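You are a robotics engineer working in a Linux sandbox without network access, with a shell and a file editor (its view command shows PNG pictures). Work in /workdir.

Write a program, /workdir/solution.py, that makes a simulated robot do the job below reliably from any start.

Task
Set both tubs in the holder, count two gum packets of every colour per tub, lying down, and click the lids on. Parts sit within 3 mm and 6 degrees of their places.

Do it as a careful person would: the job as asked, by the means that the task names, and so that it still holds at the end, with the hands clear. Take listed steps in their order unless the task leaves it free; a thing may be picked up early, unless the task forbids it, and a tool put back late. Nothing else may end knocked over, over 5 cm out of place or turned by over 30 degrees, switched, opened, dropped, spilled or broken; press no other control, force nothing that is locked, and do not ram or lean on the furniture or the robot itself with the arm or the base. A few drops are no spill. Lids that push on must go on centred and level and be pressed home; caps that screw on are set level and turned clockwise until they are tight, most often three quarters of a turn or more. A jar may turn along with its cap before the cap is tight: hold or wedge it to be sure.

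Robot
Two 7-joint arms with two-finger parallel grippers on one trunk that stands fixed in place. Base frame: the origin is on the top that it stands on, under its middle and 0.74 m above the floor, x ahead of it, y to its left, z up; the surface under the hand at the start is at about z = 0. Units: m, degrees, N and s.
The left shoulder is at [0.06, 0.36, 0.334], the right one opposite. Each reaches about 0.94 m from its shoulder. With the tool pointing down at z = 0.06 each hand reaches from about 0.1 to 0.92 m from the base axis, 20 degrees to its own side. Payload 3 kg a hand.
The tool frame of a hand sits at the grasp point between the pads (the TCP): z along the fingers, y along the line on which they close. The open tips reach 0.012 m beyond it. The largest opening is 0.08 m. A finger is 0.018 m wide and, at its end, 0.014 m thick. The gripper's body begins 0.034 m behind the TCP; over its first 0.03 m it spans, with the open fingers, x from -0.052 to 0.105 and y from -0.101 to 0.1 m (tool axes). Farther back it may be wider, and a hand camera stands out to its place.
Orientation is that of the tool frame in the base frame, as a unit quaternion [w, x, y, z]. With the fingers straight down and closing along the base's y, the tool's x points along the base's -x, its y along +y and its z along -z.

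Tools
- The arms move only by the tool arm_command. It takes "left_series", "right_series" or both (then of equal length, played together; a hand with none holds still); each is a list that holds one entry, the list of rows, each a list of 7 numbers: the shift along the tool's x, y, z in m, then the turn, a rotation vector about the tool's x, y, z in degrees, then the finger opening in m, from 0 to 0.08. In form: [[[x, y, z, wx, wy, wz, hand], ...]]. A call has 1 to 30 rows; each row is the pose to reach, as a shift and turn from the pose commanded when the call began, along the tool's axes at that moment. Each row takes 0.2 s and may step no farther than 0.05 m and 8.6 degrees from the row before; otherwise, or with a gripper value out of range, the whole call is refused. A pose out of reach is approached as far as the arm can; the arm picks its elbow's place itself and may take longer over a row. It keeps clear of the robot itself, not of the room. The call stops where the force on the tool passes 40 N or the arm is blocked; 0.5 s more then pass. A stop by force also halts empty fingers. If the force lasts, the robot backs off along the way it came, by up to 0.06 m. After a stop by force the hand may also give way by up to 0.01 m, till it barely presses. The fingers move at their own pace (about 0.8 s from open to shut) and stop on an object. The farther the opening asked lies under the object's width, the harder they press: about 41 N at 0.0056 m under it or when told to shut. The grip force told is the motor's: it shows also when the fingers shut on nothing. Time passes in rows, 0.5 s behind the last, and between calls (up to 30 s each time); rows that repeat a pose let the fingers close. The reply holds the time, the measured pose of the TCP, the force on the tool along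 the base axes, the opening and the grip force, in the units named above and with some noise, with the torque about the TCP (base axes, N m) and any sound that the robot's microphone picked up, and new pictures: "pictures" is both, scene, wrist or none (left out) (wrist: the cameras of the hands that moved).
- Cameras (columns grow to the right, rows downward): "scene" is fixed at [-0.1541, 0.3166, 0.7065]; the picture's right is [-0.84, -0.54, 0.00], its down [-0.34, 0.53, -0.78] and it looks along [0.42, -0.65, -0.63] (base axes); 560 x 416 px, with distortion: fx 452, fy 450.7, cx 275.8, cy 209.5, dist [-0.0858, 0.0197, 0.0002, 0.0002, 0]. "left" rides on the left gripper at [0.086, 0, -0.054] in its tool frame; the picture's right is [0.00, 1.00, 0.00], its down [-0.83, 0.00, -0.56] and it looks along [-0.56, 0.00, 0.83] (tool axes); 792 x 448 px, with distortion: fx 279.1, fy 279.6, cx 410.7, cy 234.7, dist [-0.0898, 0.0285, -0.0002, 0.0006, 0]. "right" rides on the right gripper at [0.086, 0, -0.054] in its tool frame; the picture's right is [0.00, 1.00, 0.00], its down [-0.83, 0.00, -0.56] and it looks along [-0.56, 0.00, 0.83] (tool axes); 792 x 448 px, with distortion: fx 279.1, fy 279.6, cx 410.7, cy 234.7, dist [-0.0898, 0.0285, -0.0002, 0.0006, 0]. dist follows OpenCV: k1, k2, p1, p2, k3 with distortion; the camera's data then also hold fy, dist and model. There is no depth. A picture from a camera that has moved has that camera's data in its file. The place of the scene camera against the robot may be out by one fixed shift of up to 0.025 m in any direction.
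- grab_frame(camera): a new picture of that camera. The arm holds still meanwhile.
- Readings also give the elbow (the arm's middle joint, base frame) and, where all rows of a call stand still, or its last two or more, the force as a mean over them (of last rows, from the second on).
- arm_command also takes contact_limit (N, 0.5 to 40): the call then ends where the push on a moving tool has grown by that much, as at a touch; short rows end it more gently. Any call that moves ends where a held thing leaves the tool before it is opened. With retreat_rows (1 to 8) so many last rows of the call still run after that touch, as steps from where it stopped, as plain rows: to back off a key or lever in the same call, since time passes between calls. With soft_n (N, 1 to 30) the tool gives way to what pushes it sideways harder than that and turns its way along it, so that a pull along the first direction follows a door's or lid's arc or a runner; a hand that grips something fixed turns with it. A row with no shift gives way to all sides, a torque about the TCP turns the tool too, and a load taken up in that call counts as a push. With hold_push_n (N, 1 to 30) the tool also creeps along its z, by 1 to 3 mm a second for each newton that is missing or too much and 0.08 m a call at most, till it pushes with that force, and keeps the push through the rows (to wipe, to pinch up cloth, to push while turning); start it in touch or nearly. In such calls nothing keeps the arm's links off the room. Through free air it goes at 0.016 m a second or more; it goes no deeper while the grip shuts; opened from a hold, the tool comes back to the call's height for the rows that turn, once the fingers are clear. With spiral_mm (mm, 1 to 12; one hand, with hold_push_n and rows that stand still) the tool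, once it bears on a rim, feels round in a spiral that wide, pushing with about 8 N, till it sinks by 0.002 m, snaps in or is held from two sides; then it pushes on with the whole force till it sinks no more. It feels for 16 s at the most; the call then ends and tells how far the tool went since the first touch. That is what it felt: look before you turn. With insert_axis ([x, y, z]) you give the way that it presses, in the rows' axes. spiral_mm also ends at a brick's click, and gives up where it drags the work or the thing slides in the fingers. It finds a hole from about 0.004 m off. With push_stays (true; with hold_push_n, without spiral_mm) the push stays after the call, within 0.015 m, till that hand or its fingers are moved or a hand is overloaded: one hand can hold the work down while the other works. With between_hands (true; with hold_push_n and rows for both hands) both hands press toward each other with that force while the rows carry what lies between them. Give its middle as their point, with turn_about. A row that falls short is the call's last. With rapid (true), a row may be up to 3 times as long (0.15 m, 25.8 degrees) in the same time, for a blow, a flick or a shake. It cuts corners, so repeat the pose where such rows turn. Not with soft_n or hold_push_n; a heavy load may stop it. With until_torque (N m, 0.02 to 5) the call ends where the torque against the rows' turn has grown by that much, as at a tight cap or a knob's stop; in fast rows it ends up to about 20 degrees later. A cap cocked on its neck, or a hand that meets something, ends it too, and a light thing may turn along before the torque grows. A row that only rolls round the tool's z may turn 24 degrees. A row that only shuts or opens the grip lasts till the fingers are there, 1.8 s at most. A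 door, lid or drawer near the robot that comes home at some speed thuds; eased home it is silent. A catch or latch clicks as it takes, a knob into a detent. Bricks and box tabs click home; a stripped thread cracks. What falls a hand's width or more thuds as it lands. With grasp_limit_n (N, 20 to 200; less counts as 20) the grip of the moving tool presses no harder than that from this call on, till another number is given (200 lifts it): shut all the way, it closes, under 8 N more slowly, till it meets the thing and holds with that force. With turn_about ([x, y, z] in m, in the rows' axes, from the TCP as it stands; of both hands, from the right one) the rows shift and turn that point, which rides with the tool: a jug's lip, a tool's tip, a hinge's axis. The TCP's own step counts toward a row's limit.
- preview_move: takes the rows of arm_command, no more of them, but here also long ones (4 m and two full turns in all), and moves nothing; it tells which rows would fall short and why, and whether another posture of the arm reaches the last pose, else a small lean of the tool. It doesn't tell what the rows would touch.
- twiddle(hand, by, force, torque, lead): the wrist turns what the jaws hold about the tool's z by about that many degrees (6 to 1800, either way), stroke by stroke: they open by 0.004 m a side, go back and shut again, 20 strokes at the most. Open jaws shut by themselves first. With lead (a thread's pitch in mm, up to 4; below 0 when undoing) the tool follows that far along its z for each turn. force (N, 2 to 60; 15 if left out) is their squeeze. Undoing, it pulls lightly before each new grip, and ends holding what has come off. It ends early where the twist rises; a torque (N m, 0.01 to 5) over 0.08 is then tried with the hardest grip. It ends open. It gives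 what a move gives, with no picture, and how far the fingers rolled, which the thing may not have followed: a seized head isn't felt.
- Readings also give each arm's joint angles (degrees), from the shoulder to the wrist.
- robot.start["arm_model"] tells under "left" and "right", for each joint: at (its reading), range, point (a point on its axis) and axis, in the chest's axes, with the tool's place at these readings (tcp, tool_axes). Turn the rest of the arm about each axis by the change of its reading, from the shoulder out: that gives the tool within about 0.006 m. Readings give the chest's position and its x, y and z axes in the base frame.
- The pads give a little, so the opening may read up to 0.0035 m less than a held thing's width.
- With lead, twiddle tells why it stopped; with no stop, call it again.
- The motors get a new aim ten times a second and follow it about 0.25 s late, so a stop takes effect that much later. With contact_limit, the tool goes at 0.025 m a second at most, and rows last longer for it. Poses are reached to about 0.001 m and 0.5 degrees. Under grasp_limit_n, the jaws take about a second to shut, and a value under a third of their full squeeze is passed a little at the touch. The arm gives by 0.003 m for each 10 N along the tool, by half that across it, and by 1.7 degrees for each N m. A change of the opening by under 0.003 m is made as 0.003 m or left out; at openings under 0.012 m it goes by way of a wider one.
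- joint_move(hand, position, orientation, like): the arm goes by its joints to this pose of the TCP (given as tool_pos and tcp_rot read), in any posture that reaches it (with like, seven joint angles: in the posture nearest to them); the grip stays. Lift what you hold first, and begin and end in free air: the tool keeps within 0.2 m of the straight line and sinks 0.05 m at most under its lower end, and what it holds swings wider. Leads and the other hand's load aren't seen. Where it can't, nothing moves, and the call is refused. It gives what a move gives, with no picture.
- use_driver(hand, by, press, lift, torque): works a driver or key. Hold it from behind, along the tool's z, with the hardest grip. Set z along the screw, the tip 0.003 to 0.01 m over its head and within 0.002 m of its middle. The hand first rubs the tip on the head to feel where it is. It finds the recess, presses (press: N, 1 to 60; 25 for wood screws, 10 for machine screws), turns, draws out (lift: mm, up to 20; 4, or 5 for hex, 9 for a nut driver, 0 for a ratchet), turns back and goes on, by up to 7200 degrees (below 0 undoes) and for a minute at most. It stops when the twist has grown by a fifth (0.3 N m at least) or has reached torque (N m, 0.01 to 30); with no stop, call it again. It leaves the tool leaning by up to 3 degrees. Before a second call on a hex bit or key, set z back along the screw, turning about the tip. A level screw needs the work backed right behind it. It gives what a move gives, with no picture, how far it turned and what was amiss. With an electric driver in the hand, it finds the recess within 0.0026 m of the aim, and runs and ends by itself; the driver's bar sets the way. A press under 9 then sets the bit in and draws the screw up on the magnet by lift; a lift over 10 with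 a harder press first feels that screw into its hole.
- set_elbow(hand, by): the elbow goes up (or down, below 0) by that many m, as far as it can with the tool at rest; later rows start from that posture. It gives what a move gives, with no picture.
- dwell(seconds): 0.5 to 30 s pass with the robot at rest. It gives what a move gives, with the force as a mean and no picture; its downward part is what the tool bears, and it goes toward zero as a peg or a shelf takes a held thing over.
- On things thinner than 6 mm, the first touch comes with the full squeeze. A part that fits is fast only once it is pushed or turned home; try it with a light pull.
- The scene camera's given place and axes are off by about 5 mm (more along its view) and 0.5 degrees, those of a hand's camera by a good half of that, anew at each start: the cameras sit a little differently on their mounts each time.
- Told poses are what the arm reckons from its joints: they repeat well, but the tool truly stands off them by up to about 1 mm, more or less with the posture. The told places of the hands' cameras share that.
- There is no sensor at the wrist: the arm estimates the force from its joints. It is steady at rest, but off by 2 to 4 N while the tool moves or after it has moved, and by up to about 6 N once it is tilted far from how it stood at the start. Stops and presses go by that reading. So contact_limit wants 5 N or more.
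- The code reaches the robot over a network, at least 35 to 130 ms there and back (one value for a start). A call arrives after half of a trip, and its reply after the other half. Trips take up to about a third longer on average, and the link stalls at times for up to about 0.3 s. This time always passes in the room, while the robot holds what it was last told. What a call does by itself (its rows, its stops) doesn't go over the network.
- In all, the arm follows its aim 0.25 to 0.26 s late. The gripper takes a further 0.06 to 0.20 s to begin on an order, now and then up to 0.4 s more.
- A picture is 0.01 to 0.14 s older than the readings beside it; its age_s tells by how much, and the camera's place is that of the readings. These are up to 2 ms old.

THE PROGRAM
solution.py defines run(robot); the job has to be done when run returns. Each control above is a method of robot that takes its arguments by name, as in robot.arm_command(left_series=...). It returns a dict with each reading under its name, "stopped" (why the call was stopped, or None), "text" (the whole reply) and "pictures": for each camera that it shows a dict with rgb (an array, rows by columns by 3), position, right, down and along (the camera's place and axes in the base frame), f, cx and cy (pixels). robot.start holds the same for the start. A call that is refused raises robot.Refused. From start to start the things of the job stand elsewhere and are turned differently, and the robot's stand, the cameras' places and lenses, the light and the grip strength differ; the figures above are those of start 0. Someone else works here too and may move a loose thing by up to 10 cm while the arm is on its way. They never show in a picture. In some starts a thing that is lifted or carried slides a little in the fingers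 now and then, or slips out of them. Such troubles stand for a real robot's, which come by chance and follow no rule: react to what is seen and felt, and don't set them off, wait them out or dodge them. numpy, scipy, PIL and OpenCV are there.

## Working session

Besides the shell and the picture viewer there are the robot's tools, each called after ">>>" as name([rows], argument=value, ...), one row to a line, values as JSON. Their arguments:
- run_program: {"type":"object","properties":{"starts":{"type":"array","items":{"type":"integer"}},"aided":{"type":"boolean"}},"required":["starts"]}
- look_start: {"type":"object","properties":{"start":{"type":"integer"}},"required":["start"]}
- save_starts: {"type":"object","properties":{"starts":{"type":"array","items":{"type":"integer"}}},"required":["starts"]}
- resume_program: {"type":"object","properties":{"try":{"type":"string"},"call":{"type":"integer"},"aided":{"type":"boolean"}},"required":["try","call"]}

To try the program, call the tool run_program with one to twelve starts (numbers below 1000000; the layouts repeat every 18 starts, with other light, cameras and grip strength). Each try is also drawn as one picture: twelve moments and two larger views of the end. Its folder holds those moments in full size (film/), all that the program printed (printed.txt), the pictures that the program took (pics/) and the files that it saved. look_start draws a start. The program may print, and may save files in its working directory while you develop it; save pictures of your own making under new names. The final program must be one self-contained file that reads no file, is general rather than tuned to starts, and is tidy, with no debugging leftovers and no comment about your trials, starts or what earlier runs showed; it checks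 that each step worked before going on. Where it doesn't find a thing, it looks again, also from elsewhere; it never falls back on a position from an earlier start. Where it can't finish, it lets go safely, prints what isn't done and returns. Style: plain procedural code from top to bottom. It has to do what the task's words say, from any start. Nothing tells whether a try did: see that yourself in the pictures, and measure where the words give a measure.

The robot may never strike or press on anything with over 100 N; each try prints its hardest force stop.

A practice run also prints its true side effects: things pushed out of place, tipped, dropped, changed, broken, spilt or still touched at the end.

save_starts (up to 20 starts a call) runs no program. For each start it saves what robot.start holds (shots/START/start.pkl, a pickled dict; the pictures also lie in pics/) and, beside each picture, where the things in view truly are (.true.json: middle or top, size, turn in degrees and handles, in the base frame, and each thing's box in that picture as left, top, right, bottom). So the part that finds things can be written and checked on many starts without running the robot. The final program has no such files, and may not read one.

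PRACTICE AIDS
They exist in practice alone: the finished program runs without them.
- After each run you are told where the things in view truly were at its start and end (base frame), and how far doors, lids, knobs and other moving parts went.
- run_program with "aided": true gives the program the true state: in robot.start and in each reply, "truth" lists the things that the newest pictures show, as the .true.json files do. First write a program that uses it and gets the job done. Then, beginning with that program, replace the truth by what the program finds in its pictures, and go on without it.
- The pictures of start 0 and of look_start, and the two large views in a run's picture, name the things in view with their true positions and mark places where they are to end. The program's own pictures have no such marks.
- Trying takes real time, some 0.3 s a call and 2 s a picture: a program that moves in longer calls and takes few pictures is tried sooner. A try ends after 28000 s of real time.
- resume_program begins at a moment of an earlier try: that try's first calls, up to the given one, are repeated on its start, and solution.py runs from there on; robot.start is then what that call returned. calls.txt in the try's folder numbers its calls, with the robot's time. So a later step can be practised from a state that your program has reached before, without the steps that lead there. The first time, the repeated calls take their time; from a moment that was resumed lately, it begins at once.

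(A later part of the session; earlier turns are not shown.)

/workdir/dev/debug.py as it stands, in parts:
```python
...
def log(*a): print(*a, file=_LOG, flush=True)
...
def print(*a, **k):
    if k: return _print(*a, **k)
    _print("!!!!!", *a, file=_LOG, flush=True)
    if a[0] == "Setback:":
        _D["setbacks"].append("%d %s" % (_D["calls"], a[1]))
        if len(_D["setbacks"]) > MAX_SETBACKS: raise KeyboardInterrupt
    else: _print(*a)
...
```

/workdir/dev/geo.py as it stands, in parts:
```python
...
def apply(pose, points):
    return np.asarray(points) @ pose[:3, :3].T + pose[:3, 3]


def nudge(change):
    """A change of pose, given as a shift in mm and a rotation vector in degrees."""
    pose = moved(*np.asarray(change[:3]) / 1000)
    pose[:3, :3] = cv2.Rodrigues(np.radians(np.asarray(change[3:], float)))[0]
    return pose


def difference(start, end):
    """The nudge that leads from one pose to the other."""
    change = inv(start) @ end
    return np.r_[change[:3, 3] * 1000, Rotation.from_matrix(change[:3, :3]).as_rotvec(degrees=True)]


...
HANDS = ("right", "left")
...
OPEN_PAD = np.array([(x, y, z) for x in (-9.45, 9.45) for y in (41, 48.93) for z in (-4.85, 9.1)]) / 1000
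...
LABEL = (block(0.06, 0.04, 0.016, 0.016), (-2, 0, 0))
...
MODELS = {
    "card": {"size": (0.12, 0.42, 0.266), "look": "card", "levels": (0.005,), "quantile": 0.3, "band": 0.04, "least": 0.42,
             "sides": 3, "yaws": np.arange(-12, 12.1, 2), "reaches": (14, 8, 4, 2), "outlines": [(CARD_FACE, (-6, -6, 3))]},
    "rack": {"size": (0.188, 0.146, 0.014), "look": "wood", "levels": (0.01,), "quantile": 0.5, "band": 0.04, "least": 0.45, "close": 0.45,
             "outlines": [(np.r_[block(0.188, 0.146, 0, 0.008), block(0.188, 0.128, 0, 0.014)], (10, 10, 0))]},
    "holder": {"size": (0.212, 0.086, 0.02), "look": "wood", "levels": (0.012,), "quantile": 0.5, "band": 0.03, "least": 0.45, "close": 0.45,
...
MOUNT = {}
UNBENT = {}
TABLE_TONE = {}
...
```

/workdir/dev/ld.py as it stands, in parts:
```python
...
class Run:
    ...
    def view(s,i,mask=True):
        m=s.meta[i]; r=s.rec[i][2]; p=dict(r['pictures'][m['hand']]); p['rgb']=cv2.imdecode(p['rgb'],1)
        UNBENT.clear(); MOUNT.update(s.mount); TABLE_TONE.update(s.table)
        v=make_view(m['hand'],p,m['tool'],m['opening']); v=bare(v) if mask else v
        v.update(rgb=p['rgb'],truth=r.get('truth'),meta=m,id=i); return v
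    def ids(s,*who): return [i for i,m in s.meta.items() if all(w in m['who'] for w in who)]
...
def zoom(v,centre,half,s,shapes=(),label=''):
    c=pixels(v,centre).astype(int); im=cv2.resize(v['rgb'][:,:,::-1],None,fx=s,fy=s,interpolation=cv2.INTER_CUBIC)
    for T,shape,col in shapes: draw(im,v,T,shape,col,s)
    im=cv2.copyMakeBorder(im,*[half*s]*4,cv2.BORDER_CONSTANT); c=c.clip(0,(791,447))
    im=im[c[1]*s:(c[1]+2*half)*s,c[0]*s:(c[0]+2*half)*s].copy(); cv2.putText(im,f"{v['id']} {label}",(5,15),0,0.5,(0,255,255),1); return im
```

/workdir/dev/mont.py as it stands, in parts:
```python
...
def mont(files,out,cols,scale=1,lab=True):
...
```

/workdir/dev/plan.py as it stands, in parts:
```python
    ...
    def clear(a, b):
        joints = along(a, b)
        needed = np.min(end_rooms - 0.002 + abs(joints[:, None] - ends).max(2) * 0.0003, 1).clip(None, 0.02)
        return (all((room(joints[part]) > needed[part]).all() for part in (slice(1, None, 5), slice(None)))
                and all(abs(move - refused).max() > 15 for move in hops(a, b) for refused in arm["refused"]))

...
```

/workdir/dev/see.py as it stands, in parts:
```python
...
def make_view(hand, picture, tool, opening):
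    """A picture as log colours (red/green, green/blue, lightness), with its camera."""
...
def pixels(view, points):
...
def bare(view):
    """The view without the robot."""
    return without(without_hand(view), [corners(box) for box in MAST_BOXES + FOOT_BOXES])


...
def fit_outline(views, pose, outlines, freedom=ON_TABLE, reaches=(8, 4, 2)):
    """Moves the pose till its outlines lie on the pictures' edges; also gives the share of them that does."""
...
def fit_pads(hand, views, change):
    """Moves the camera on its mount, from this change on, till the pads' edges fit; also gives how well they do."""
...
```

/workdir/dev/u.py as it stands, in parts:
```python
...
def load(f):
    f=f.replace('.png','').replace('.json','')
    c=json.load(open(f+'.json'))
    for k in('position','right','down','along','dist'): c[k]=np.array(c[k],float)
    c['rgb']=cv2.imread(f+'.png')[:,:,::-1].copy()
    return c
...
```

```bash
cd /workdir; cat > dev/t39.py <<'E'
exec(open('/workdir/dev/ld.py').read())
R=Run(sys.argv[1]); ims=[]
for i in map(int,sys.argv[2:]):
    v=R.view(i); hold=v['meta']['load']['hold']; P=v['tool']@hold
    pose,s=fit_outline([v],P,MODELS['lid']['outlines'],(8,0.5,2,0,3,0),(16,8,4,2))
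    print(i,difference(P,pose),s)
    for name,T in (('nominal',P),('fit',pose)):
        ims.append(zoom(v,apply(P,(0,0,0.01)),130,3,[(T,sh,(0,255,0)) for sh,_ in MODELS['lid']['outlines']],name))
mont(ims,'v/a.png',2)
E
OMP_NUM_THREADS=1 python3 dev/t39.py 023_start214 521; grep -h "lid hold" runs/02[0-3]*/log.txt | cut -c1-140 | sort -k4 -n | awk 'NR<=200' | sed -E 's/ +/ /g' | awk '{print}' | cut -c1-120 | tail -90
```

```text
521 [ 6.438  2.727  2.719 -0.    -2.494  0.007] 0.7873164274694163
 lid hold [-0.0084 0. 0. 0. -0.2258 0. ] [0.63] 
 lid hold [-0.0707 0. 0. 0. 0.0737 0. ] [0.64] 
 lid hold [-0.1182 -0. 0. 0. 0.2147 0. ] [0.66] 
 lid hold [-0.1898 0. -0. 0. -0.8683 0. ] [0.69] 
 lid hold [-0.419 0. -0. 0. 0.0881 0. ] [0.78] 
 lid hold [-0.4241 0. 0. 0. -0.2383 0. ] [0.65] 
 lid hold [-0.5277 0. 0. -0. -3.0191 -0. ] [0.79] 
 lid hold [-0.5664 0. -0. -0. 0.3079 -0. ] [0.66] 
 lid hold [-0.572 -0. -0. -0. 0.0826 -0. ] [0.64] 
 lid hold [-0.6314 -0. 0. -0. 0.2568 0. ] [0.65] 
 lid hold [-0.7566 0. 0. 0. -1.5607 0. ] [0.77] 
 lid hold [-1.1018 0. 0. 0. 0.1277 0. ] [0.77] 
 lid hold [-1.223 0. 0. -0. 0.8916 0. ] [0.86] 
 lid hold [-1.2749 0. 0. 0. 0.103 0. ] [0.88] 
 lid hold [-1.4589 0. 0. -0. -0.2433 -0. ] [0.93] 
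 lid hold [-1.4662 0. 0. -0. 0.4151 0. ] [0.74] 
 lid hold [-1.8883 0. 0. 0. -0.1911 0. ] [0.73] 
 lid hold [-2.6125 -0. -0. 0. 3.9873 0. ] [0.76] 
 lid hold [-3.442 -0. 0. 0. 0.1347 0. ] [0.69] 
 lid hold [0.826 0. 0. 0. 0.003 0. ] [0.75] 
 lid hold [1.8335 0. 0. 0. 0.0112 0. ] [0.7] 
 lid hold [1.9229 0. 0. 0. 0.0088 0. ] [0.73] 
 lid hold [2.0454 0. 0. 0. 0.4015 0. ] [0.76] 
 lid hold [2.6948 0. 0. 0. 1.5308 0. ] [0.78] 
 lid hold [2.9286 0. 0. 0. 0.825 0. ] [0.73] 
 lid hold [3.3326 0. 0. 0. 1.8849 0. ] [0.79] 
 lid hold [ 0.0604 -0. -0. 0. 0.3676 -0. ] [0.79] 
 lid hold [ 0.175 -0. -0. 0. 1.0032 -0. ] [0.61] 
 lid hold [ 0.358 -0. 0. -0. 0.5486 0. ] [0.78] 
 lid hold [ 0.4203 0. 0. 0. -0.2432 0. ] [0.77] 
 lid hold [ 0.4663 0. 0. 0. -0.1606 0. ] [0.71] 
 lid hold [ 0.5185 0. 0. 0. -0.5915 0. ] [0.68] 
 lid hold [ 0.5842 0. 0. 0. -0.1814 0. ] [0.69] err[-0.1 0.2 0.4 mm -0.2 deg tilt 0]
 lid hold [ 0.626 0. 0. 0. -0.7884 0. ] [0.75] 
 lid hold [ 0.6304 0. 0. 0. -0.6189 0. ] [0.68] 
 lid hold [ 0.635 0. 0. 0. -0.3811 0. ] [0.83] 
 lid hold [ 0.8256 0. 0. 0. -0.0984 0. ] [0.78] 
 lid hold [ 0.8293 0. 0. 0. -0.1162 0. ] [0.77] err[-0.5 0.8 0.8 mm -0.1 deg tilt 0]
 lid hold [ 0.8787 0. 0. 0. -0.316 0. ] [0.79] 
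 lid hold [ 0.9576 0. 0. 0. -0.3911 0. ] [0.91] 
 lid hold [ 0.9609 0. 0. 0. -0.2939 0. ] [0.65] err[-0.7 -0.8 0.9 mm 0.3 deg tilt 0]
 lid hold [ 0.9643 0. 0. 0. -0.082 0. ] [0.81] err[-0.3 -2.0 1.4 mm 0.3 deg tilt 0]
 lid hold [ 1.011 0. 0. 0. -0.4014 0. ] [0.77] 
 lid hold [ 1.0534 0. 0. 0. -1.6227 0. ] [0.76] 
 lid hold [ 1.119 0. -0. 0. -0.7162 0. ] [0.79] 
 lid hold [ 1.1316 0. 0. 0. -0.5715 0. ] [0.78] 
 lid hold [ 1.2478 0. 0. 0. -0.2371 0. ] [0.85] 
 lid hold [ 1.2515 0. 0. 0. -0.0813 0. ] [0.79] 
 lid hold [ 1.3511 0. 0. 0. -0.0948 0. ] [0.78] 
 lid hold [ 1.3804 0. 0. 0. -0.7013 0. ] [0.78] 
 lid hold [ 1.4148 0. 0. 0. -0.7918 0. ] [0.8] 
 lid hold [ 1.4917 0. 0. 0. -0.7086 0. ] [0.81] 
 lid hold [ 1.4977 0. 0. 0. -0.6101 0. ] [0.81] 
 lid hold [ 1.5358 0. 0. 0. -0.1849 0. ] [0.9] err[0.2 -1.0 1.2 mm 0.0 deg tilt 0]
 lid hold [ 1.5789 0. 0. 0. -0.824 0. ] [0.79] 
 lid hold [ 1.5964 0. 0. 0. -0.0618 0. ] [0.78] 
 lid hold [ 1.6499 0. 0. 0. -0.4881 0. ] [0.83] 
 lid hold [ 1.6512 0. 0. 0. -0.7255 0. ] [0.61] 
 lid hold [ 1.6528 0. 0. 0. -0.6412 0. ] [0.69] err[-0.3 0.6 0.7 mm -0.0 deg tilt 0]
 lid hold [ 1.7323 0. 0. 0. -0.4915 0. ] [0.69] 
 lid hold [ 1.7899 0. -0. 0. -0.4636 0. ] [0.62] 
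 lid hold [ 1.8747 0. 0. 0. -0.635 0. ] [0.89] 
 lid hold [ 1.973 0. 0. 0. -0.1078 0. ] [0.85] 
 lid hold [ 2.2846 0. 0. 0. -0.6959 0. ] [0.79] 
 lid hold [ 2.3077 0. 0. 0. -2.207 0. ] [0.78] 
 lid hold [ 2.7709 0. 0. 0. -0.3955 0. ] [0.82] 
 lid hold [ 2.7723 0. 0. 0. -0.9497 0. ] [0.78] 
 lid hold [ 2.8564 0. 0. 0. -0.3608 0. ] [0.81] 
 lid hold [ 2.8637 0. 0. 0. -0.1885 0. ] [0.73] 
 lid hold [ 2.9919 0. 0. 0. -0.3762 0. ] [0.75] 
 lid hold [ 3.0085 0. 0. 0. -0.122 0. ] [0.8] 
 lid hold [ 3.0677 0. 0. 0. -0.7372 0. ] [0.75] 
 lid hold [ 3.1096 0. 0. 0. -1.0225 0. ] [0.8] 
 lid hold [ 3.6758 0. 0. 0. -0.2493 0. ] [0.72] 
 lid hold [ 3.7969 0. 0. 0. -0.4855 0. ] [0.74] 
 lid hold [ 3.8533 0. 0. 0. -0.0668 0. ] [0.79] 
 lid hold [ 3.9228 0. 0. 0. -0.269 0. ] [0.77] 
 lid hold [ 6.4379 -0. 0. -0. -2.4937 0. ] [0.79] 
```

View /workdir/v/a.png

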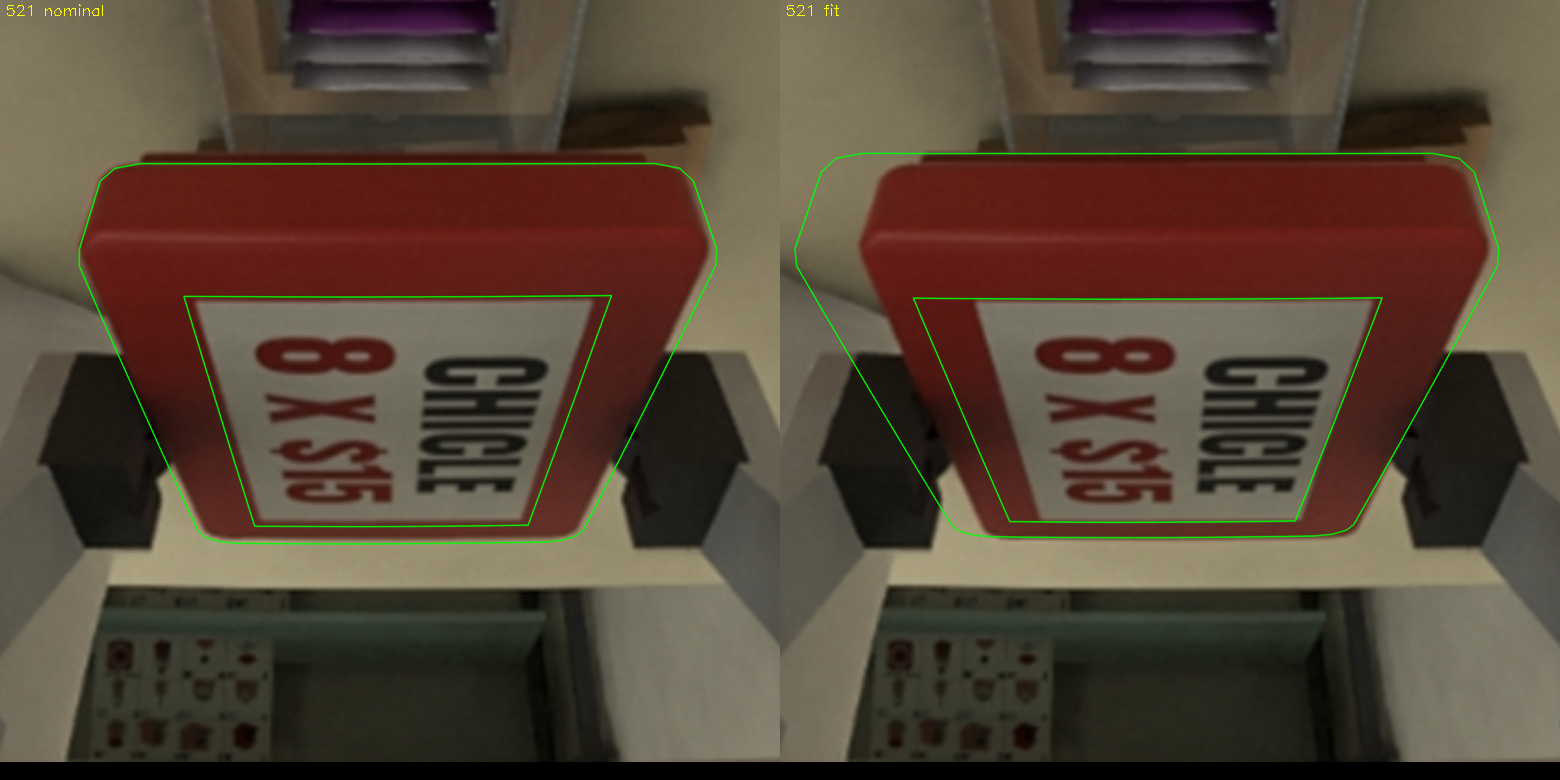

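```bash
cd /workdir; cat > dev/t40.py <<'E'
exec(open('/workdir/dev/ld.py').read())
out=[]
for d in sorted(sum((glob.glob('/workdir/runs/%s*'%p) for p in ('016','017','018','019','020','021','022','023')),[])):
    try: R=Run(d.split('/')[-1])
    except Exception as e: continue
    for i in R.ids('measure_hold'):
        m=R.meta[i]
        if not m['load']: continue
        p=R.rec[i][2]['pictures'][m['hand']]
        out.append(dict(run=d[-12:],i=i,meta=m,pic=p,truth=R.rec[i][2].get('truth'),after=[(n,{k:v for k,v in r.items() if k not in('pictures','truth')}) for n,kw,r in R.rec[i+1:i+12] if isinstance(r,dict)]))
pickle.dump(out,open('v/lids.pkl','wb')); print(len(out))
E
OMP_NUM_THREADS=1 python3 dev/t40.py
cat > dev/t41.py <<'E'
exec(open('/workdir/dev/ld.py').read())
L=pickle.load(open('v/lids.pkl','rb'))
def lview(e):
    m=e['meta']; p=dict(e['pic']); p['rgb']=cv2.imdecode(p['rgb'],1); UNBENT.clear(); MOUNT.update(m['mount']); TABLE_TONE.update(m['table'])
    v=bare(make_view(m['hand'],p,m['tool'],m['opening'])); v.update(rgb=p['rgb'],id=e['i']); return v,v['tool']@m['load']['hold']
if __name__=='__main__' and len(sys.argv)>1:
  for k,e in enumerate(L):
    v,P=lview(e)
    a,sa=fit_outline([v],P,MODELS['lid']['outlines'],(8,0.5,2,0,3,0),(16,8,4,2))
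    b,sb=fit_outline([v],P,[LABEL],(8,0.5,2,0,3,0),(16,8,4,2))
    t=[t for t in e['truth'] or [] if t['name'].endswith('lid') and norm(np.array(t['centre'])-v['tool'][:3,3])<0.05]
    tt=(apply(inv(P),t[0]['centre'])*1000-(0,0,8)).round(1).tolist()+[t[0]['tilt']] if t else ''
    print(k,e['run'],e['i'],e['meta']['hand'][0],'pitch %3.0f'%np.degrees(np.arcsin(e['meta']['load']['hold'][2,0])),difference(P,a)[[0,1,2,4]].round(1),'%.2f'%sa,difference(P,b)[[0,1,2,4]].round(1),'%.2f'%sb,tt)
E
OMP_NUM_THREADS=1 python3 dev/t41.py go | sed -E 's/ +/ /g'
```

```text
123
0 016_start132 614 r pitch 0 [-0.6 -2.1 -0.8 -0.1] 0.73 [ 1.8 -2.2 -2.2 -0.7] 1.00 
1 016_start132 642 l pitch 0 [-0.1 -1.2 -1.9 -0.8] 0.68 [ 2.2 -1.1 -3.3 -1.2] 1.00 
2 016_start132 669 l pitch -0 [-2.8 -0. -1.6 0.8] 0.63 [-5.3 -0.2 -3.1 1.4] 1.00 
3 016_start133 553 l pitch 0 [ 0.9 0.2 -2.7 -0.2] 0.70 [ 3.3 0.5 -3.8 -0.7] 0.98 
4 016_start133 585 r pitch -10 [ 2.8 -0.6 -1.8 -0.3] 0.82 [ 3.4 -0.5 -2. -0.7] 0.99 
5 016_start134 549 l pitch -0 [-2.4 1.7 -1.2 0. ] 0.69 [-5.1 1.7 -2.7 0.7] 1.00 
6 016_start134 601 r pitch -10 [ 1.6 0. -1.5 -0. ] 0.84 [ 2.1 0. -1.7 -0.7] 1.00 [1.1, 0.1, -0.3, 0]
7 016_start135 596 l pitch 0 [ 2. -0.7 -0.8 -0.5] 0.92 [ 3.5 -0.7 -1.6 -0.9] 0.99 
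8 016_start135 622 l pitch 0 [ 3.8 -0.9 -1.5 -0.7] 0.85 [ 5.1 -1. -2.2 -1.1] 1.00 
9 016_start136 585 l pitch 0 [ 1.4 0. -0.9 -0.3] 0.74 [ 3.2 0.1 -2. -1.1] 1.00 
10 016_start136 613 r pitch -10 [ 1.6 1.3 -1.3 -0.5] 0.76 [ 2.5 1.3 -1.9 -1.1] 0.98 
11 016_start137 509 l pitch -0 [ 0.4 0.1 -2. 0.4] 0.69 [-2.6 -0.2 -3.5 0.8] 0.99 
12 016_start137 534 l pitch -10 [ 0.8 -0. -1.9 1.6] 0.76 [-2.6 0. -2.3 0.6] 1.00 
13 016_start138 485 l pitch 0 [ 2.6 -1.2 -1.8 -0.3] 0.79 [ 3.7 -1.1 -2.1 -0.6] 0.99 
14 016_start138 513 r pitch 0 [ 2. 0.7 -1.6 -0.6] 0.64 [ 4.1 0.7 -2.8 -1.1] 1.00 
15 016_start139 587 r pitch 0 [ 0.8 0.4 -0.9 -0.4] 0.88 [ 2.2 0.4 -1.4 -1. ] 0.99 
16 016_start139 634 l pitch 10 [-0.1 1.5 -2.4 -1.3] 0.78 [ 3.2 1.5 -2.9 -0.5] 0.99 
17 016_start140 476 r pitch 0 [ 0.8 -0.4 -1.5 -0.2] 0.80 [ 2.9 -0.3 -2.6 -0.7] 1.00 
18 016_start140 501 r pitch -10 [-0.3 0.3 -1.6 1. ] 0.72 [-3.7 0.2 -2.3 0.7] 0.98 
19 016_start141 568 r pitch 0 [ 0.7 -1.3 -1.6 -0.4] 0.84 [ 2.7 -1.3 -2.7 -0.9] 1.00 
20 016_start143 498 l pitch 0 [ 1.2 0.6 -2.2 -0.6] 0.70 [ 3.1 0.8 -3.2 -0.7] 1.00 
21 016_start143 526 r pitch -0 [-2.3 0.4 -1.7 0.7] 0.71 [-3.4 0.3 -2.3 0.9] 1.00 
22 018_start144 490 r pitch -10 [ 0.8 -0.7 -1.4 -0.4] 0.70 [ 2.9 -0.6 -2.9 -0.7] 1.00 
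23 018_start144 532 l pitch -10 [ 1.8 0.9 -1.6 -0.2] 0.74 [ 2.9 1. -2.5 -1. ] 1.00 
24 018_start145 536 l pitch 10 [-0.8 0.6 -1.8 -0.8] 0.67 [ 3. 0.5 -2.9 -0.6] 1.00 
25 018_start145 575 l pitch 0 [-0.3 0.8 -2. -0.5] 0.56 [ 1.8 0.7 -3.4 -0.9] 1.00 
26 018_start146 475 l pitch -0 [-3.1 -0.3 -1.6 0.1] 0.76 [-4.9 -0.2 -2.5 0.3] 1.00 
27 018_start146 503 r pitch -10 [ 1.8 0.3 -1.6 0.1] 0.75 [ 3. 0.2 -2.8 -1. ] 1.00 
28 018_start147 487 l pitch -0 [-2. 1.4 -2.9 1.1] 0.69 [-4.7 1.6 -4. 1.2] 1.00 
29 018_start147 531 r pitch -10 [-0.5 1.4 -0.9 1.4] 0.72 [-3.9 1.3 -1.3 0.3] 1.00 
30 018_start148 496 l pitch 0 [ 1.8 0.9 -1.5 -0.4] 0.82 [ 3.6 0.8 -2.3 -0.8] 0.99 
31 018_start148 530 r pitch -0 [-1.1 0.3 -0.6 0.1] 0.69 [-3.2 0.5 -1.6 0.5] 1.00 
32 018_start149 502 r pitch 0 [ 2.4 0.4 -1.5 -0.5] 0.69 [ 4.4 0.6 -2.6 -0.9] 1.00 
33 018_start149 541 r pitch 10 [-2. -0.6 -2.5 0.6] 0.77 [-2.9 -0.6 -3.3 1.4] 1.00 
34 018_start150 656 l pitch 0 [ 4.1 -1.4 -5.1 0.3] 0.83 [ 5. -1.5 -5.5 0.1] 1.00 
35 018_start151 562 l pitch 0 [ 0.2 -1.9 -1.5 0.7] 0.71 [ 2.6 -1.6 -2.9 -0.2] 1.00 
36 018_start151 599 r pitch -10 [ 2.7 -0.9 -2. -0.2] 0.77 [ 4.1 -0.7 -3.1 -1. ] 0.99 
37 018_start152 462 l pitch -0 [-1.9 -2.4 -1.5 -0.4] 0.69 [-4.2 -2.1 -2.7 0.6] 0.96 
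38 018_start152 507 r pitch 0 [ 3.4 -0.9 -3.5 -4.9] 0.72 [ 4.6 -0.8 -4.4 -5.7] 0.98 
39 018_start157 484 r pitch 0 [-0.1 0.7 -6.5 -0.1] 0.80 [ 1.9 0.7 -7.7 -0.6] 1.00 
40 018_start157 525 l pitch 10 [ 0.3 2.4 -2. -1.9] 0.74 [ 4.1 2.2 -2.6 -0.9] 0.98 
41 018_start159 487 l pitch -0 [-1.3 -1.4 -1.6 0.5] 0.68 [-3.4 -1.3 -2.6 0.8] 0.98 
42 018_start159 518 r pitch -10 [ 0.7 -0.2 -1.7 -0.1] 0.69 [ 2.3 -0.1 -3.2 -1.1] 1.00 
43 018_start160 491 r pitch 0 [ 0.6 -0.9 -2. -0.5] 0.75 [ 2.6 -0.9 -3.1 -0.9] 1.00 
44 018_start160 536 l pitch 0 [ 3.3 -0.2 -1.9 -0.6] 0.58 [ 5.1 -0.4 -2.8 -0.9] 1.00 
45 020_start163 706 l pitch 10 [-0.2 1.1 -1.8 -0.9] 0.69 [ 3.1 1. -2.6 -0.8] 0.99 
46 020_start163 746 l pitch 0 [-0. 0.6 -2.9 -0.2] 0.63 [ 1.6 0.7 -3.8 -0.7] 0.99 
47 020_start164 732 l pitch -0 [-0.6 -0.8 -0.8 0.3] 0.65 [-3.1 -0.5 -2.2 0.6] 1.00 
48 020_start164 760 r pitch -10 [ 1. 0.3 -2.2 -0.4] 0.77 [ 2.1 0.3 -3.1 -1.2] 1.00 
49 020_start165 745 l pitch -0 [-0.5 1.1 -5.6 -3. ] 0.79 [-2.9 1.2 -6.5 -3.2] 1.00 
50 020_start165 781 l pitch -10 [ 1.8 -1. -2.2 -0.5] 0.62 [ 3. -0.9 -3.4 -1.5] 0.99 
51 020_start167 771 r pitch 0 [ 0.5 -1.2 -1.9 -0.6] 0.68 [ 2.9 -1.1 -3.2 -1. ] 1.00 
52 020_start167 809 r pitch 10 [-2.6 1.1 -3.1 4. ] 0.76 [-3.8 1.1 -4.3 5.2] 1.00 
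53 020_start171 667 l pitch 0 [ 1.7 -2.2 -1.9 -0.5] 0.83 [ 3.6 -2.1 -3. -1.4] 0.94 
54 020_start171 733 r pitch 0 [ 1.6 -0.5 -2.2 -0.1] 0.78 [ 3. -0.3 -3. -0.7] 1.00 
55 020_start171 767 l pitch 0 [ 3.1 -2.2 -1.6 -0.7] 0.75 [ 4.9 -2.1 -2.8 -1.4] 0.93 
56 020_start171 794 l pitch 0 [ 3.9 -1.7 -1.5 -0.3] 0.77 [ 5.6 -1.6 -2.6 -0.9] 0.95 
57 020_start171 822 l pitch 0 [ 3.7 -2.1 -1.6 -0.2] 0.72 [ 5.8 -2. -3. -1.1] 0.94 
58 020_start171 848 l pitch 0 [ 2.9 -1.8 -5.7 0.8] 0.73 [ 4.9 -1.7 -6.9 -0.2] 0.91 
59 020_start171 875 l pitch 0 [ 3. -1.7 -1.4 -0.4] 0.75 [ 5.1 -1.6 -2.8 -1.2] 0.93 
60 020_start171 902 l pitch 0 [ 3.8 -1.8 -1. -0.5] 0.74 [ 6.2 -1.7 -2.5 -1.5] 0.91 
61 020_start171 929 l pitch 0 [ 2.7 -1.8 -6.1 1.5] 0.79 [ 4.6 -1.7 -7.2 0.6] 0.89 
62 020_start171 956 l pitch 0 [ 3. -1.8 -0.6 -0.1] 0.80 [ 5.2 -1.7 -1.9 -1. ] 0.93 
63 020_start171 983 l pitch 0 [ 3.3 -2.1 -5.7 1.9] 0.75 [ 5.3 -2. -7. 0.9] 0.92 
64 020_start171 1010 l pitch 0 [ 3.1 -2. -1.5 -1. ] 0.80 [ 4.7 -1.9 -2.5 -1.6] 0.95 
65 020_start172 667 r pitch 0 [ 0.4 -0.4 -0.8 -0.2] 0.77 [ 2.8 -0.3 -2.2 -0.9] 1.00 
66 020_start172 694 r pitch -10 [ 0.8 -0.2 -1.7 0. ] 0.75 [ 2.3 -0.3 -3. -1. ] 1.00 
67 020_start176 637 r pitch -10 [ 0.6 -0.7 -1.9 -0.4] 0.83 [ 1.4 -0.6 -2.3 -1. ] 1.00 
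68 021_start182 123 l pitch -0 [-3.4 0.8 -1.2 0.1] 0.69 [-5.5 0.9 -2.3 0.3] 1.00 
69 021_start182 153 r pitch -10 [ 1.1 0.2 -1.5 -0.7] 0.79 [ 2.7 0.1 -2.7 -1.3] 1.00 
70 021_start183 345 l pitch -0 [-1.5 1.6 -2.5 0.4] 0.75 [-3. 1.7 -3.2 0.9] 1.00 
71 021_start184 194 l pitch 0 [ 1.5 0.3 -2.3 -0.2] 0.90 [ 2.9 0.2 -3. -0.5] 1.00 [0.5, -0.2, -1.2, 0]
72 021_start184 224 r pitch 0 [ 0.8 0.3 -1.6 -0.1] 0.77 [ 2.8 0.3 -2.4 -0.5] 1.00 [0.0, -0.5, -0.8, 0]
73 021_start185 158 r pitch 10 [-0.6 -0.1 -1.8 0.1] 0.64 [-1.8 -0.3 -2.9 0.7] 0.80 
74 021_start186 304 r pitch -10 [ 1. -0.1 -2. -0.3] 0.63 [ 2.7 -0.3 -3.3 -0.8] 1.00 [1.7, -0.7, -0.9, 0]
75 021_start187 245 r pitch 10 [ 0.1 -0.9 -2.1 0.4] 0.79 [-1.1 -0.9 -2.7 0.9] 0.99 
76 021_start190 274 r pitch 0 [ 1.2 0.7 -1.7 -0.2] 0.85 [ 3.1 0.7 -2.6 -1. ] 1.00 
77 021_start190 307 l pitch 0 [ 2.8 0.8 -1.6 -0.4] 0.82 [ 3.8 0.9 -2. -0.8] 1.00 
78 021_start190 358 l pitch 10 [-0.1 1.3 -0.9 0.1] 0.64 [ 2.7 1. -1.8 -0.6] 0.95 
79 021_start190 386 l pitch 0 [ 2. 0.9 -1.1 -0.1] 0.85 [ 3.1 1. -1.6 -0.6] 0.99 
80 021_start190 413 l pitch 0 [ 0.8 0.6 -1.2 -0.1] 0.78 [ 2.8 0.9 -2.3 -0.9] 0.99 
81 021_start190 440 l pitch 0 [ 1.3 0.7 -0.6 -0.1] 0.79 [ 3.3 1. -1.7 -0.8] 1.00 
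82 021_start190 467 l pitch 0 [ 1.6 0.7 -1.3 -0.8] 0.79 [ 3. 0.8 -1.9 -1.3] 0.99 
83 021_start190 494 l pitch 0 [ 1.4 0.6 -1.2 -0.8] 0.80 [ 2.9 0.7 -1.7 -1.1] 0.99 
84 022_start182 163 r pitch -10 [ 2.3 -0. -3. -2.2] 0.78 [ 3.4 -0. -4. -3.2] 1.00 
85 022_start184 140 l pitch 0 [ 1. 0.3 -2.6 -0.1] 0.81 [ 2.3 0.2 -3.2 -0.3] 1.00 [-1.0, 0.3, -1.4, 0]
86 022_start184 217 r pitch 0 [ 1.7 0.2 -1.5 -0.6] 0.69 [ 3.6 0.2 -2.4 -1. ] 1.00 [0.9, -0.3, -0.7, 0]
87 022_start185 250 r pitch -10 [ 1.1 0.4 -5.9 -1.6] 0.76 [ 2.4 0.5 -6.8 -1.9] 1.00 
88 022_start185 285 r pitch 10 [-0.6 -0.2 -1.4 0.3] 0.66 [-2.1 -0.3 -2.5 0.6] 1.00 
89 022_start186 170 l pitch 0 [ 1.7 -0.5 -1. -0.5] 0.69 [ 3.9 -0.3 -2.1 -0.9] 1.00 
90 022_start187 345 l pitch 0 [ 0.6 1.5 -1. -0.2] 0.69 [ 3.2 1.5 -2.5 -0.8] 1.00 [0.4, -0.1, -0.4, 0]
91 022_start187 380 r pitch -10 [ 1. 0.8 -2.1 -0.4] 0.91 [ 2.1 0.8 -2.8 -0.8] 0.99 
92 022_start188 585 l pitch -0 [-0.1 -0.4 -0.8 0.2] 0.66 [-2.7 -0.6 -2.2 0.6] 1.00 
93 022_start188 632 r pitch -0 [-1.1 1.1 -1.9 0.1] 0.77 [-3.2 1.1 -2.5 0.3] 0.99 
94 022_start189 153 l pitch 0 [ 1.9 -0.8 -1.8 -0.6] 0.89 [ 3.2 -0.8 -2.5 -0.9] 0.97 
95 022_start189 178 l pitch 0 [ 2.3 -0.9 -1.8 -0.7] 0.79 [ 3.4 -0.9 -2.3 -0.7] 0.98 
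96 022_start190 486 l pitch 0 [ 0.6 1. -0.6 -0.8] 0.75 [ 2.2 1. -1. -1.2] 0.99 
97 022_start190 516 r pitch -10 [ 1.1 1.1 -2.5 -0.6] 0.78 [ 2.6 0.9 -3.4 -0.7] 1.00 
98 023_start198 535 r pitch -10 [ 1.7 0.7 -1.8 -0.7] 0.61 [ 3.7 0.7 -3.4 -1.4] 1.00 
99 023_start198 594 l pitch -0 [-1.2 -1.5 -7.5 0.9] 0.86 [-1.7 -1.5 -7.7 1.2] 1.00 
100 023_start200 498 l pitch -0 [ 0.4 -1. -2.2 0.5] 0.78 [-1.2 -0.9 -3. 0.6] 1.00 
101 023_start200 526 r pitch -10 [-0.4 -0.4 -2.2 0.1] 0.78 [ 0.3 -0.5 -2.7 -0.4] 1.00 
102 023_start203 541 r pitch 0 [ 1.8 1. -4.9 0. ] 0.70 [ 4.4 0.9 -6.3 -0.4] 1.00 
103 023_start203 576 r pitch 10 [ 0.2 -1. -2.3 1. ] 0.61 [-1.7 -1. -4. 1.5] 1.00 
104 023_start204 508 l pitch 0 [ 3.9 -1.3 -5.6 -0.1] 0.79 [ 5.4 -1.3 -6.4 -0.3] 1.00 
105 023_start204 539 r pitch -10 [ 0.5 0.4 -1.5 -0.2] 0.71 [ 1.6 0.3 -2.3 -1. ] 0.93 
106 023_start205 435 l pitch 0 [-1.9 0.1 -0.7 -0.2] 0.73 [ 0.6 0.3 -2.2 -0.9] 1.00 
107 023_start205 470 r pitch -10 [ 1.5 0.5 -2.4 -0.6] 0.81 [ 2.1 0.6 -2.8 -1.1] 1.00 
108 023_start206 459 l pitch -0 [-1.3 -0.4 -2. 0.1] 0.88 [-2.9 -0.2 -2.8 0.5] 1.00 
109 023_start206 507 r pitch 0 [ 2. -0.4 -2.7 0.4] 0.76 [ 3.7 -0.3 -3.8 -0.4] 1.00 
110 023_start207 490 l pitch 0 [ 1.4 0.9 -1.6 -0.7] 0.78 [ 3.1 0.9 -2.4 -0.9] 1.00 
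111 023_start207 519 l pitch 0 [ 0.9 0.3 -8. -0.3] 0.79 [ 2.5 0.2 -8.9 -0.5] 1.00 
112 023_start210 606 l pitch 0 [ 2.9 -1.7 -1.8 -0.2] 0.73 [ 5.4 -1.4 -3.4 -0.7] 0.99 
113 023_start210 637 r pitch 0 [ 1.5 -0. -0.7 -0.7] 0.81 [ 3.1 -0.1 -1.4 -1.4] 1.00 
114 023_start211 500 r pitch 0 [-0.4 -0.4 -1.8 -0.2] 0.65 [ 1.6 -0.4 -3. -0.8] 1.00 
115 023_start211 542 l pitch 10 [-0.8 0. -1.9 -1.6] 0.77 [ 2.6 0. -2.2 -0.7] 0.97 
116 023_start213 502 l pitch 0 [ 2.8 -1.3 -1.4 -0.9] 0.78 [ 4.7 -1.3 -2.4 -1.2] 1.00 
117 023_start213 533 r pitch -10 [ 1.4 -0.1 -1.7 -0.1] 0.78 [ 2.1 -0.2 -2.1 -0.9] 1.00 
118 023_start214 497 r pitch -0 [-1.5 -0.1 -6.8 -0.2] 0.93 [-3.2 -0.2 -7.7 0.1] 1.00 
119 023_start214 521 r pitch -10 [ 6.4 2.7 2.7 -2.5] 0.79 [-4.3 0.2 -2.3 0.4] 0.99 
120 023_start214 564 l pitch 0 [ 0.6 1. -1.5 -0.6] 0.68 [ 3.1 0.8 -2.7 -0.9] 1.00 
121 023_start215 539 l pitch 0 [ 2.9 -1.4 -0.8 -0.4] 0.81 [ 4.9 -1.2 -2.1 -1. ] 0.99 
122 023_start215 569 r pitch 0 [ 1.9 -0. -4. 0. ] 0.73 [ 4. -0.1 -4.9 -0.5] 1.00 
```

```bash
cd /workdir; cat > dev/t42.py <<'E'
import sys; ks=[int(a) for a in sys.argv[1:]]; sys.argv=sys.argv[:1]
exec(open('/workdir/dev/t41.py').read())
ims=[]
for k in ks:
    e=L[k]; v,P=lview(e); h=v['opening']/2
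    pad=OPEN_PAD+(0,h-0.04,0)
    print(k,difference(np.eye(4),MOUNT[v['hand']]).round(2),v['opening'])
    ims.append(zoom(v,apply(P,(0,0,0.01)),130,2,[(P,sh,(0,255,0)) for sh,_ in MODELS['lid']['outlines']]+[(v['tool'],pad*(1,s,1),(255,255,0)) for s in (1,-1)],str(k)))
mont(ims,'v/a.png',3)
E
OMP_NUM_THREADS=1 python3 dev/t42.py 53 37 0 112 71 106
```

```text
53 [-3.49  0.01  1.36 -0.59  1.07 -1.36] 0.0573
37 [ 2.74 -2.84  6.44  0.13 -0.57  0.24] 0.0574
0 [ 0.1   0.01 -0.63  0.09  0.35 -0.15] 0.0572
112 [-2.51 -2.47 -7.19 -0.42  0.53 -0.77] 0.0571
71 [ 1.98  3.88  3.74 -0.26  0.3  -0.21] 0.0574
106 [ 0.38 -1.55 -0.05 -0.28  0.07  0.19] 0.0572
```

View /workdir/v/a.png

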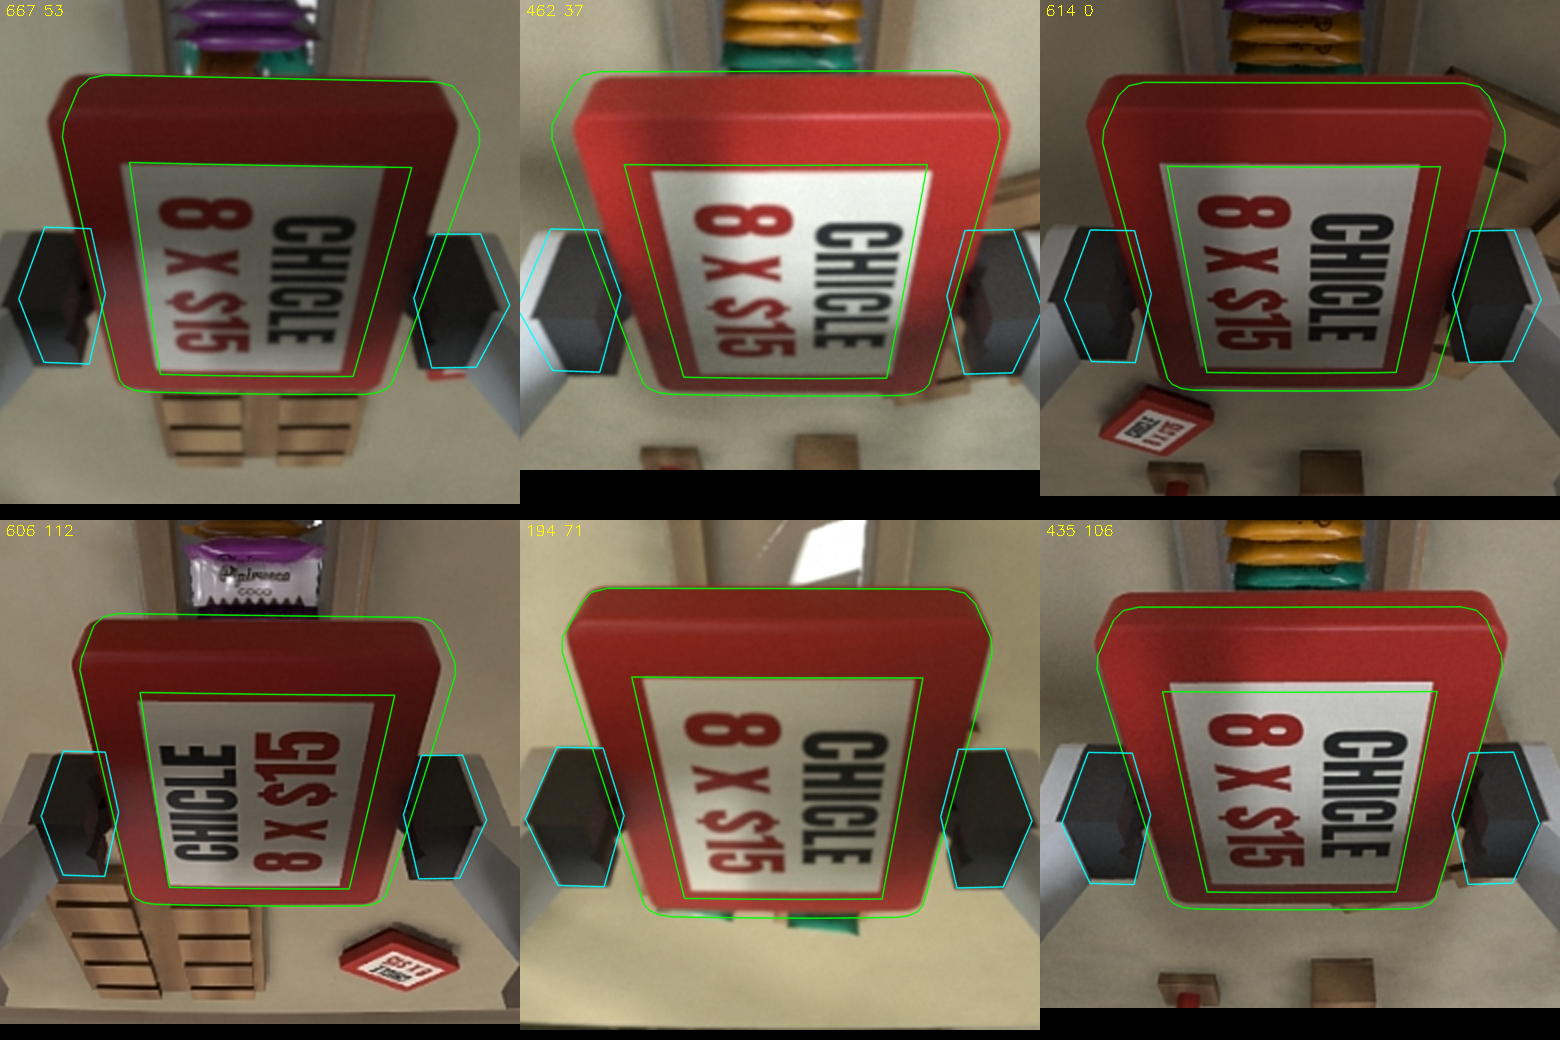

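```bash
cd /workdir; cat > dev/t43.py <<'E'
exec(open('/workdir/dev/ld.py').read())
for d in sorted(sum((glob.glob('/workdir/runs/%s*'%p) for p in sys.argv[1:]),[])):
    R=Run(d.split('/')[-1]); log=open(R.dir+'/log.txt').read()
    for h in HANDS:
        ids=[i for i in R.ids('tune') if R.meta[i]['hand']==h]
        if not ids: continue
        vs=[R.view(i,False) for i in ids[:3]]
        fine=difference(np.eye(4),R.mount[h]); rough=difference(np.eye(4),R.meta[ids[0]]['mount'][h])
        def pads_at(c):
            MOUNT[h]=nudge(c); return np.concatenate([pixels(vs[0],apply(vs[0]['tool'],[(0,s*0.0489,0.002)]))[0] for s in (1,-1)])
        c,s=max((fit_pads(h,vs,np.array([x,y,z,0,0,0.])) for x in (-4,0,4) for y in (-4,0,4) for z in (-6,0,6)),key=lambda f:f[1])
        print(d[-12:],h[0],'fine',fine.round(1),'pad px: fine-refit',(pads_at(fine)-pads_at(c)).round(1),'rough-refit',(pads_at(rough)-pads_at(c)).round(1),'%.0f'%s)
E
OMP_NUM_THREADS=1 python3 dev/t43.py 023 020_start171 018_start152 016_start132 | sed -E 's/ +/ /g'
```

```text
016_start132 r fine [ 0.1 0. -0.6 0.1 0.3 -0.1] pad px: fine-refit [0.4 0.6 1.3 1.6] rough-refit [-3.9 2.8 -3. 2.8] 138
016_start132 l fine [ 1.2 -0.1 0.8 -0.4 0.1 -0.4] pad px: fine-refit [1.9 1. 2.8 0.6] rough-refit [ 4.2 -1.9 2.9 -2.2] 107
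018_start152 r fine [-1.8 -2.2 1.1 -0.4 0.6 -0.6] pad px: fine-refit [-0. 0.9 0.8 -0. ] rough-refit [-4. 1. -3.3 1. ] 154
018_start152 l fine [ 2.7 -2.8 6.4 0.1 -0.6 0.2] pad px: fine-refit [-1.7 0.3 -0.3 0. ] rough-refit [ 3.3 -1.2 5.3 -0.9] 175
020_start171 r fine [-4.3 -0.9 -4.5 0.2 0.2 -0.2] pad px: fine-refit [-0.1 -0.3 1. -0.2] rough-refit [2.3 1.7 3. 2. ] 138
020_start171 l fine [-3.5 0. 1.4 -0.6 1.1 -1.4] pad px: fine-refit [-0.7 0.5 -1.3 -3.9] rough-refit [-3.6 -3.1 -6. -5.2] 112
023_start198 r fine [-1.5 -0.1 1.9 -0.2 -0. -0.1] pad px: fine-refit [-0.5 0.2 -0. 0.1] rough-refit [ 1.6 -2.2 -0.2 -2.6] 219
023_start198 l fine [ 1.7 2.5 -0.2 -0.2 0.1 -0.2] pad px: fine-refit [-3.7 -1.2 -2.5 -0.7] rough-refit [-2.3 1.7 -0.3 2.6] 144
023_start200 r fine [ 1.3 -3.8 -4.8 -0.4 0.2 0.1] pad px: fine-refit [ 0.2 -0.4 2.7 0.9] rough-refit [-2.1 -0.6 -1.8 -0.1] 141
023_start200 l fine [ 2.6 0.1 -1.9 0.2 -0.2 0. ] pad px: fine-refit [-1.5 0.2 -0.2 -0.4] rough-refit [3. 0.8 4.6 1.6] 160
023_start203 r fine [ 0.7 1.4 -2.1 -0.3 -0. 0.1] pad px: fine-refit [-0.8 -0.1 -0.1 0.2] rough-refit [ 1.2 -3.1 -0.3 -3.1] 144
023_start203 l fine [-2.7 0.6 -0.3 0.1 0.2 -0.1] pad px: fine-refit [-0.5 -0.6 -0.3 -0.5] rough-refit [-3.5 1.8 -1.6 2.6] 155
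023_start204 r fine [ 0.5 -0.9 2. -0.1 0. -0.3] pad px: fine-refit [-0. 0.1 0.2 0. ] rough-refit [2.4 0.2 2.2 1.2] 203
023_start204 l fine [-1.8 -0. 3.9 -0.3 0.4 0.1] pad px: fine-refit [ 0.8 -1.1 3.2 2. ] rough-refit [-3.4 -0.9 -2.8 0.5] 113
023_start205 r fine [ 1.7 -0.9 1.5 -0.2 -0.3 0.1] pad px: fine-refit [-0.5 -0.3 -0.1 -0.2] rough-refit [ 3.1 -0. 2.8 1.1] 202
023_start205 l fine [ 0.4 -1.6 -0.1 -0.3 0.1 0.2] pad px: fine-refit [ 0. 0.2 1.2 -0. ] rough-refit [-1.9 -2.2 -3.4 -2.2] 152
023_start206 r fine [ 0. -1.9 6.2 0.2 0.2 0. ] pad px: fine-refit [-0.4 -0.3 1.6 -0.3] rough-refit [-2.5 0.6 -0.2 -0.7] 218
023_start206 l fine [ 5.6 -0.9 -4.5 -0.1 -0.3 0.3] pad px: fine-refit [-3. 0.3 -0.5 0.4] rough-refit [ 3.5 -0.6 4.7 -0. ] 120
023_start207 r fine [-2.4 -0.6 -2.9 -0.3 0.6 0.1] pad px: fine-refit [-0.1 -0. 0.3 0.8] rough-refit [-2.1 -0.8 -2.7 -0.7] 185
023_start207 l fine [ 1.4 -2. 0.1 -0.2 0. 0. ] pad px: fine-refit [-0.4 1. 0.5 1.7] rough-refit [3.4 0.3 3.4 0.2] 146
023_start210 r fine [-0.3 -0.2 5. -0.8 -0.1 -0.1] pad px: fine-refit [-0.2 -0.2 0.2 -0.6] rough-refit [ 3.5 -0.3 1.5 -0.9] 185
023_start210 l fine [-2.5 -2.5 -7.2 -0.4 0.5 -0.8] pad px: fine-refit [ 0. -0.1 2.4 -2.8] rough-refit [-3.1 -2.8 -1.8 -4.3] 108
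023_start211 r fine [-0.3 -1.6 0.5 -0.3 0.3 -0. ] pad px: fine-refit [-0.4 0.3 -0.1 1.4] rough-refit [-3.3 -0.5 -3.6 -1.2] 159
023_start211 l fine [ 0.5 -0.3 4.6 -0.4 0.3 -0.1] pad px: fine-refit [1. 1.8 4.2 2.7] rough-refit [ 5.9 -0.9 6.7 0.4] 137
023_start213 r fine [ 2.5 3.2 -1.1 -0.3 0.2 0.3] pad px: fine-refit [-0.1 -0.4 0.8 -0.2] rough-refit [2.4 0.9 2.5 0.9] 160
023_start213 l fine [-2. -0.7 -4.3 -0.2 0.4 -0. ] pad px: fine-refit [ 0.6 -0.2 1.4 0.6] rough-refit [-2.6 -0. -3. -0.4] 129
023_start214 r fine [-1.5 -1.1 -2.3 -0.6 0.5 -0. ] pad px: fine-refit [-0.9 -0.1 -0.1 0. ] rough-refit [-2.4 -0.7 -3.2 -1.2] 181
023_start214 l fine [ 1.4 -3.6 -1.3 -0.3 -0.2 0.2] pad px: fine-refit [0.6 4.1 2.4 3.9] rough-refit [5.6 3.1 6.4 2.6] 121
023_start215 r fine [ 3.1 -0.6 2.7 -0.6 -0.1 0.2] pad px: fine-refit [-0.6 0.6 -0.1 0.5] rough-refit [ 3.4 0.2 1.8 -0.1] 144
023_start215 l fine [ -5.3 -2.2 -11.6 -0.7 0.4 -0.7] pad px: fine-refit [ 0.2 -0. 1.7 -0.5] rough-refit [-3. -2.8 -3.9 -2.5] 138
```

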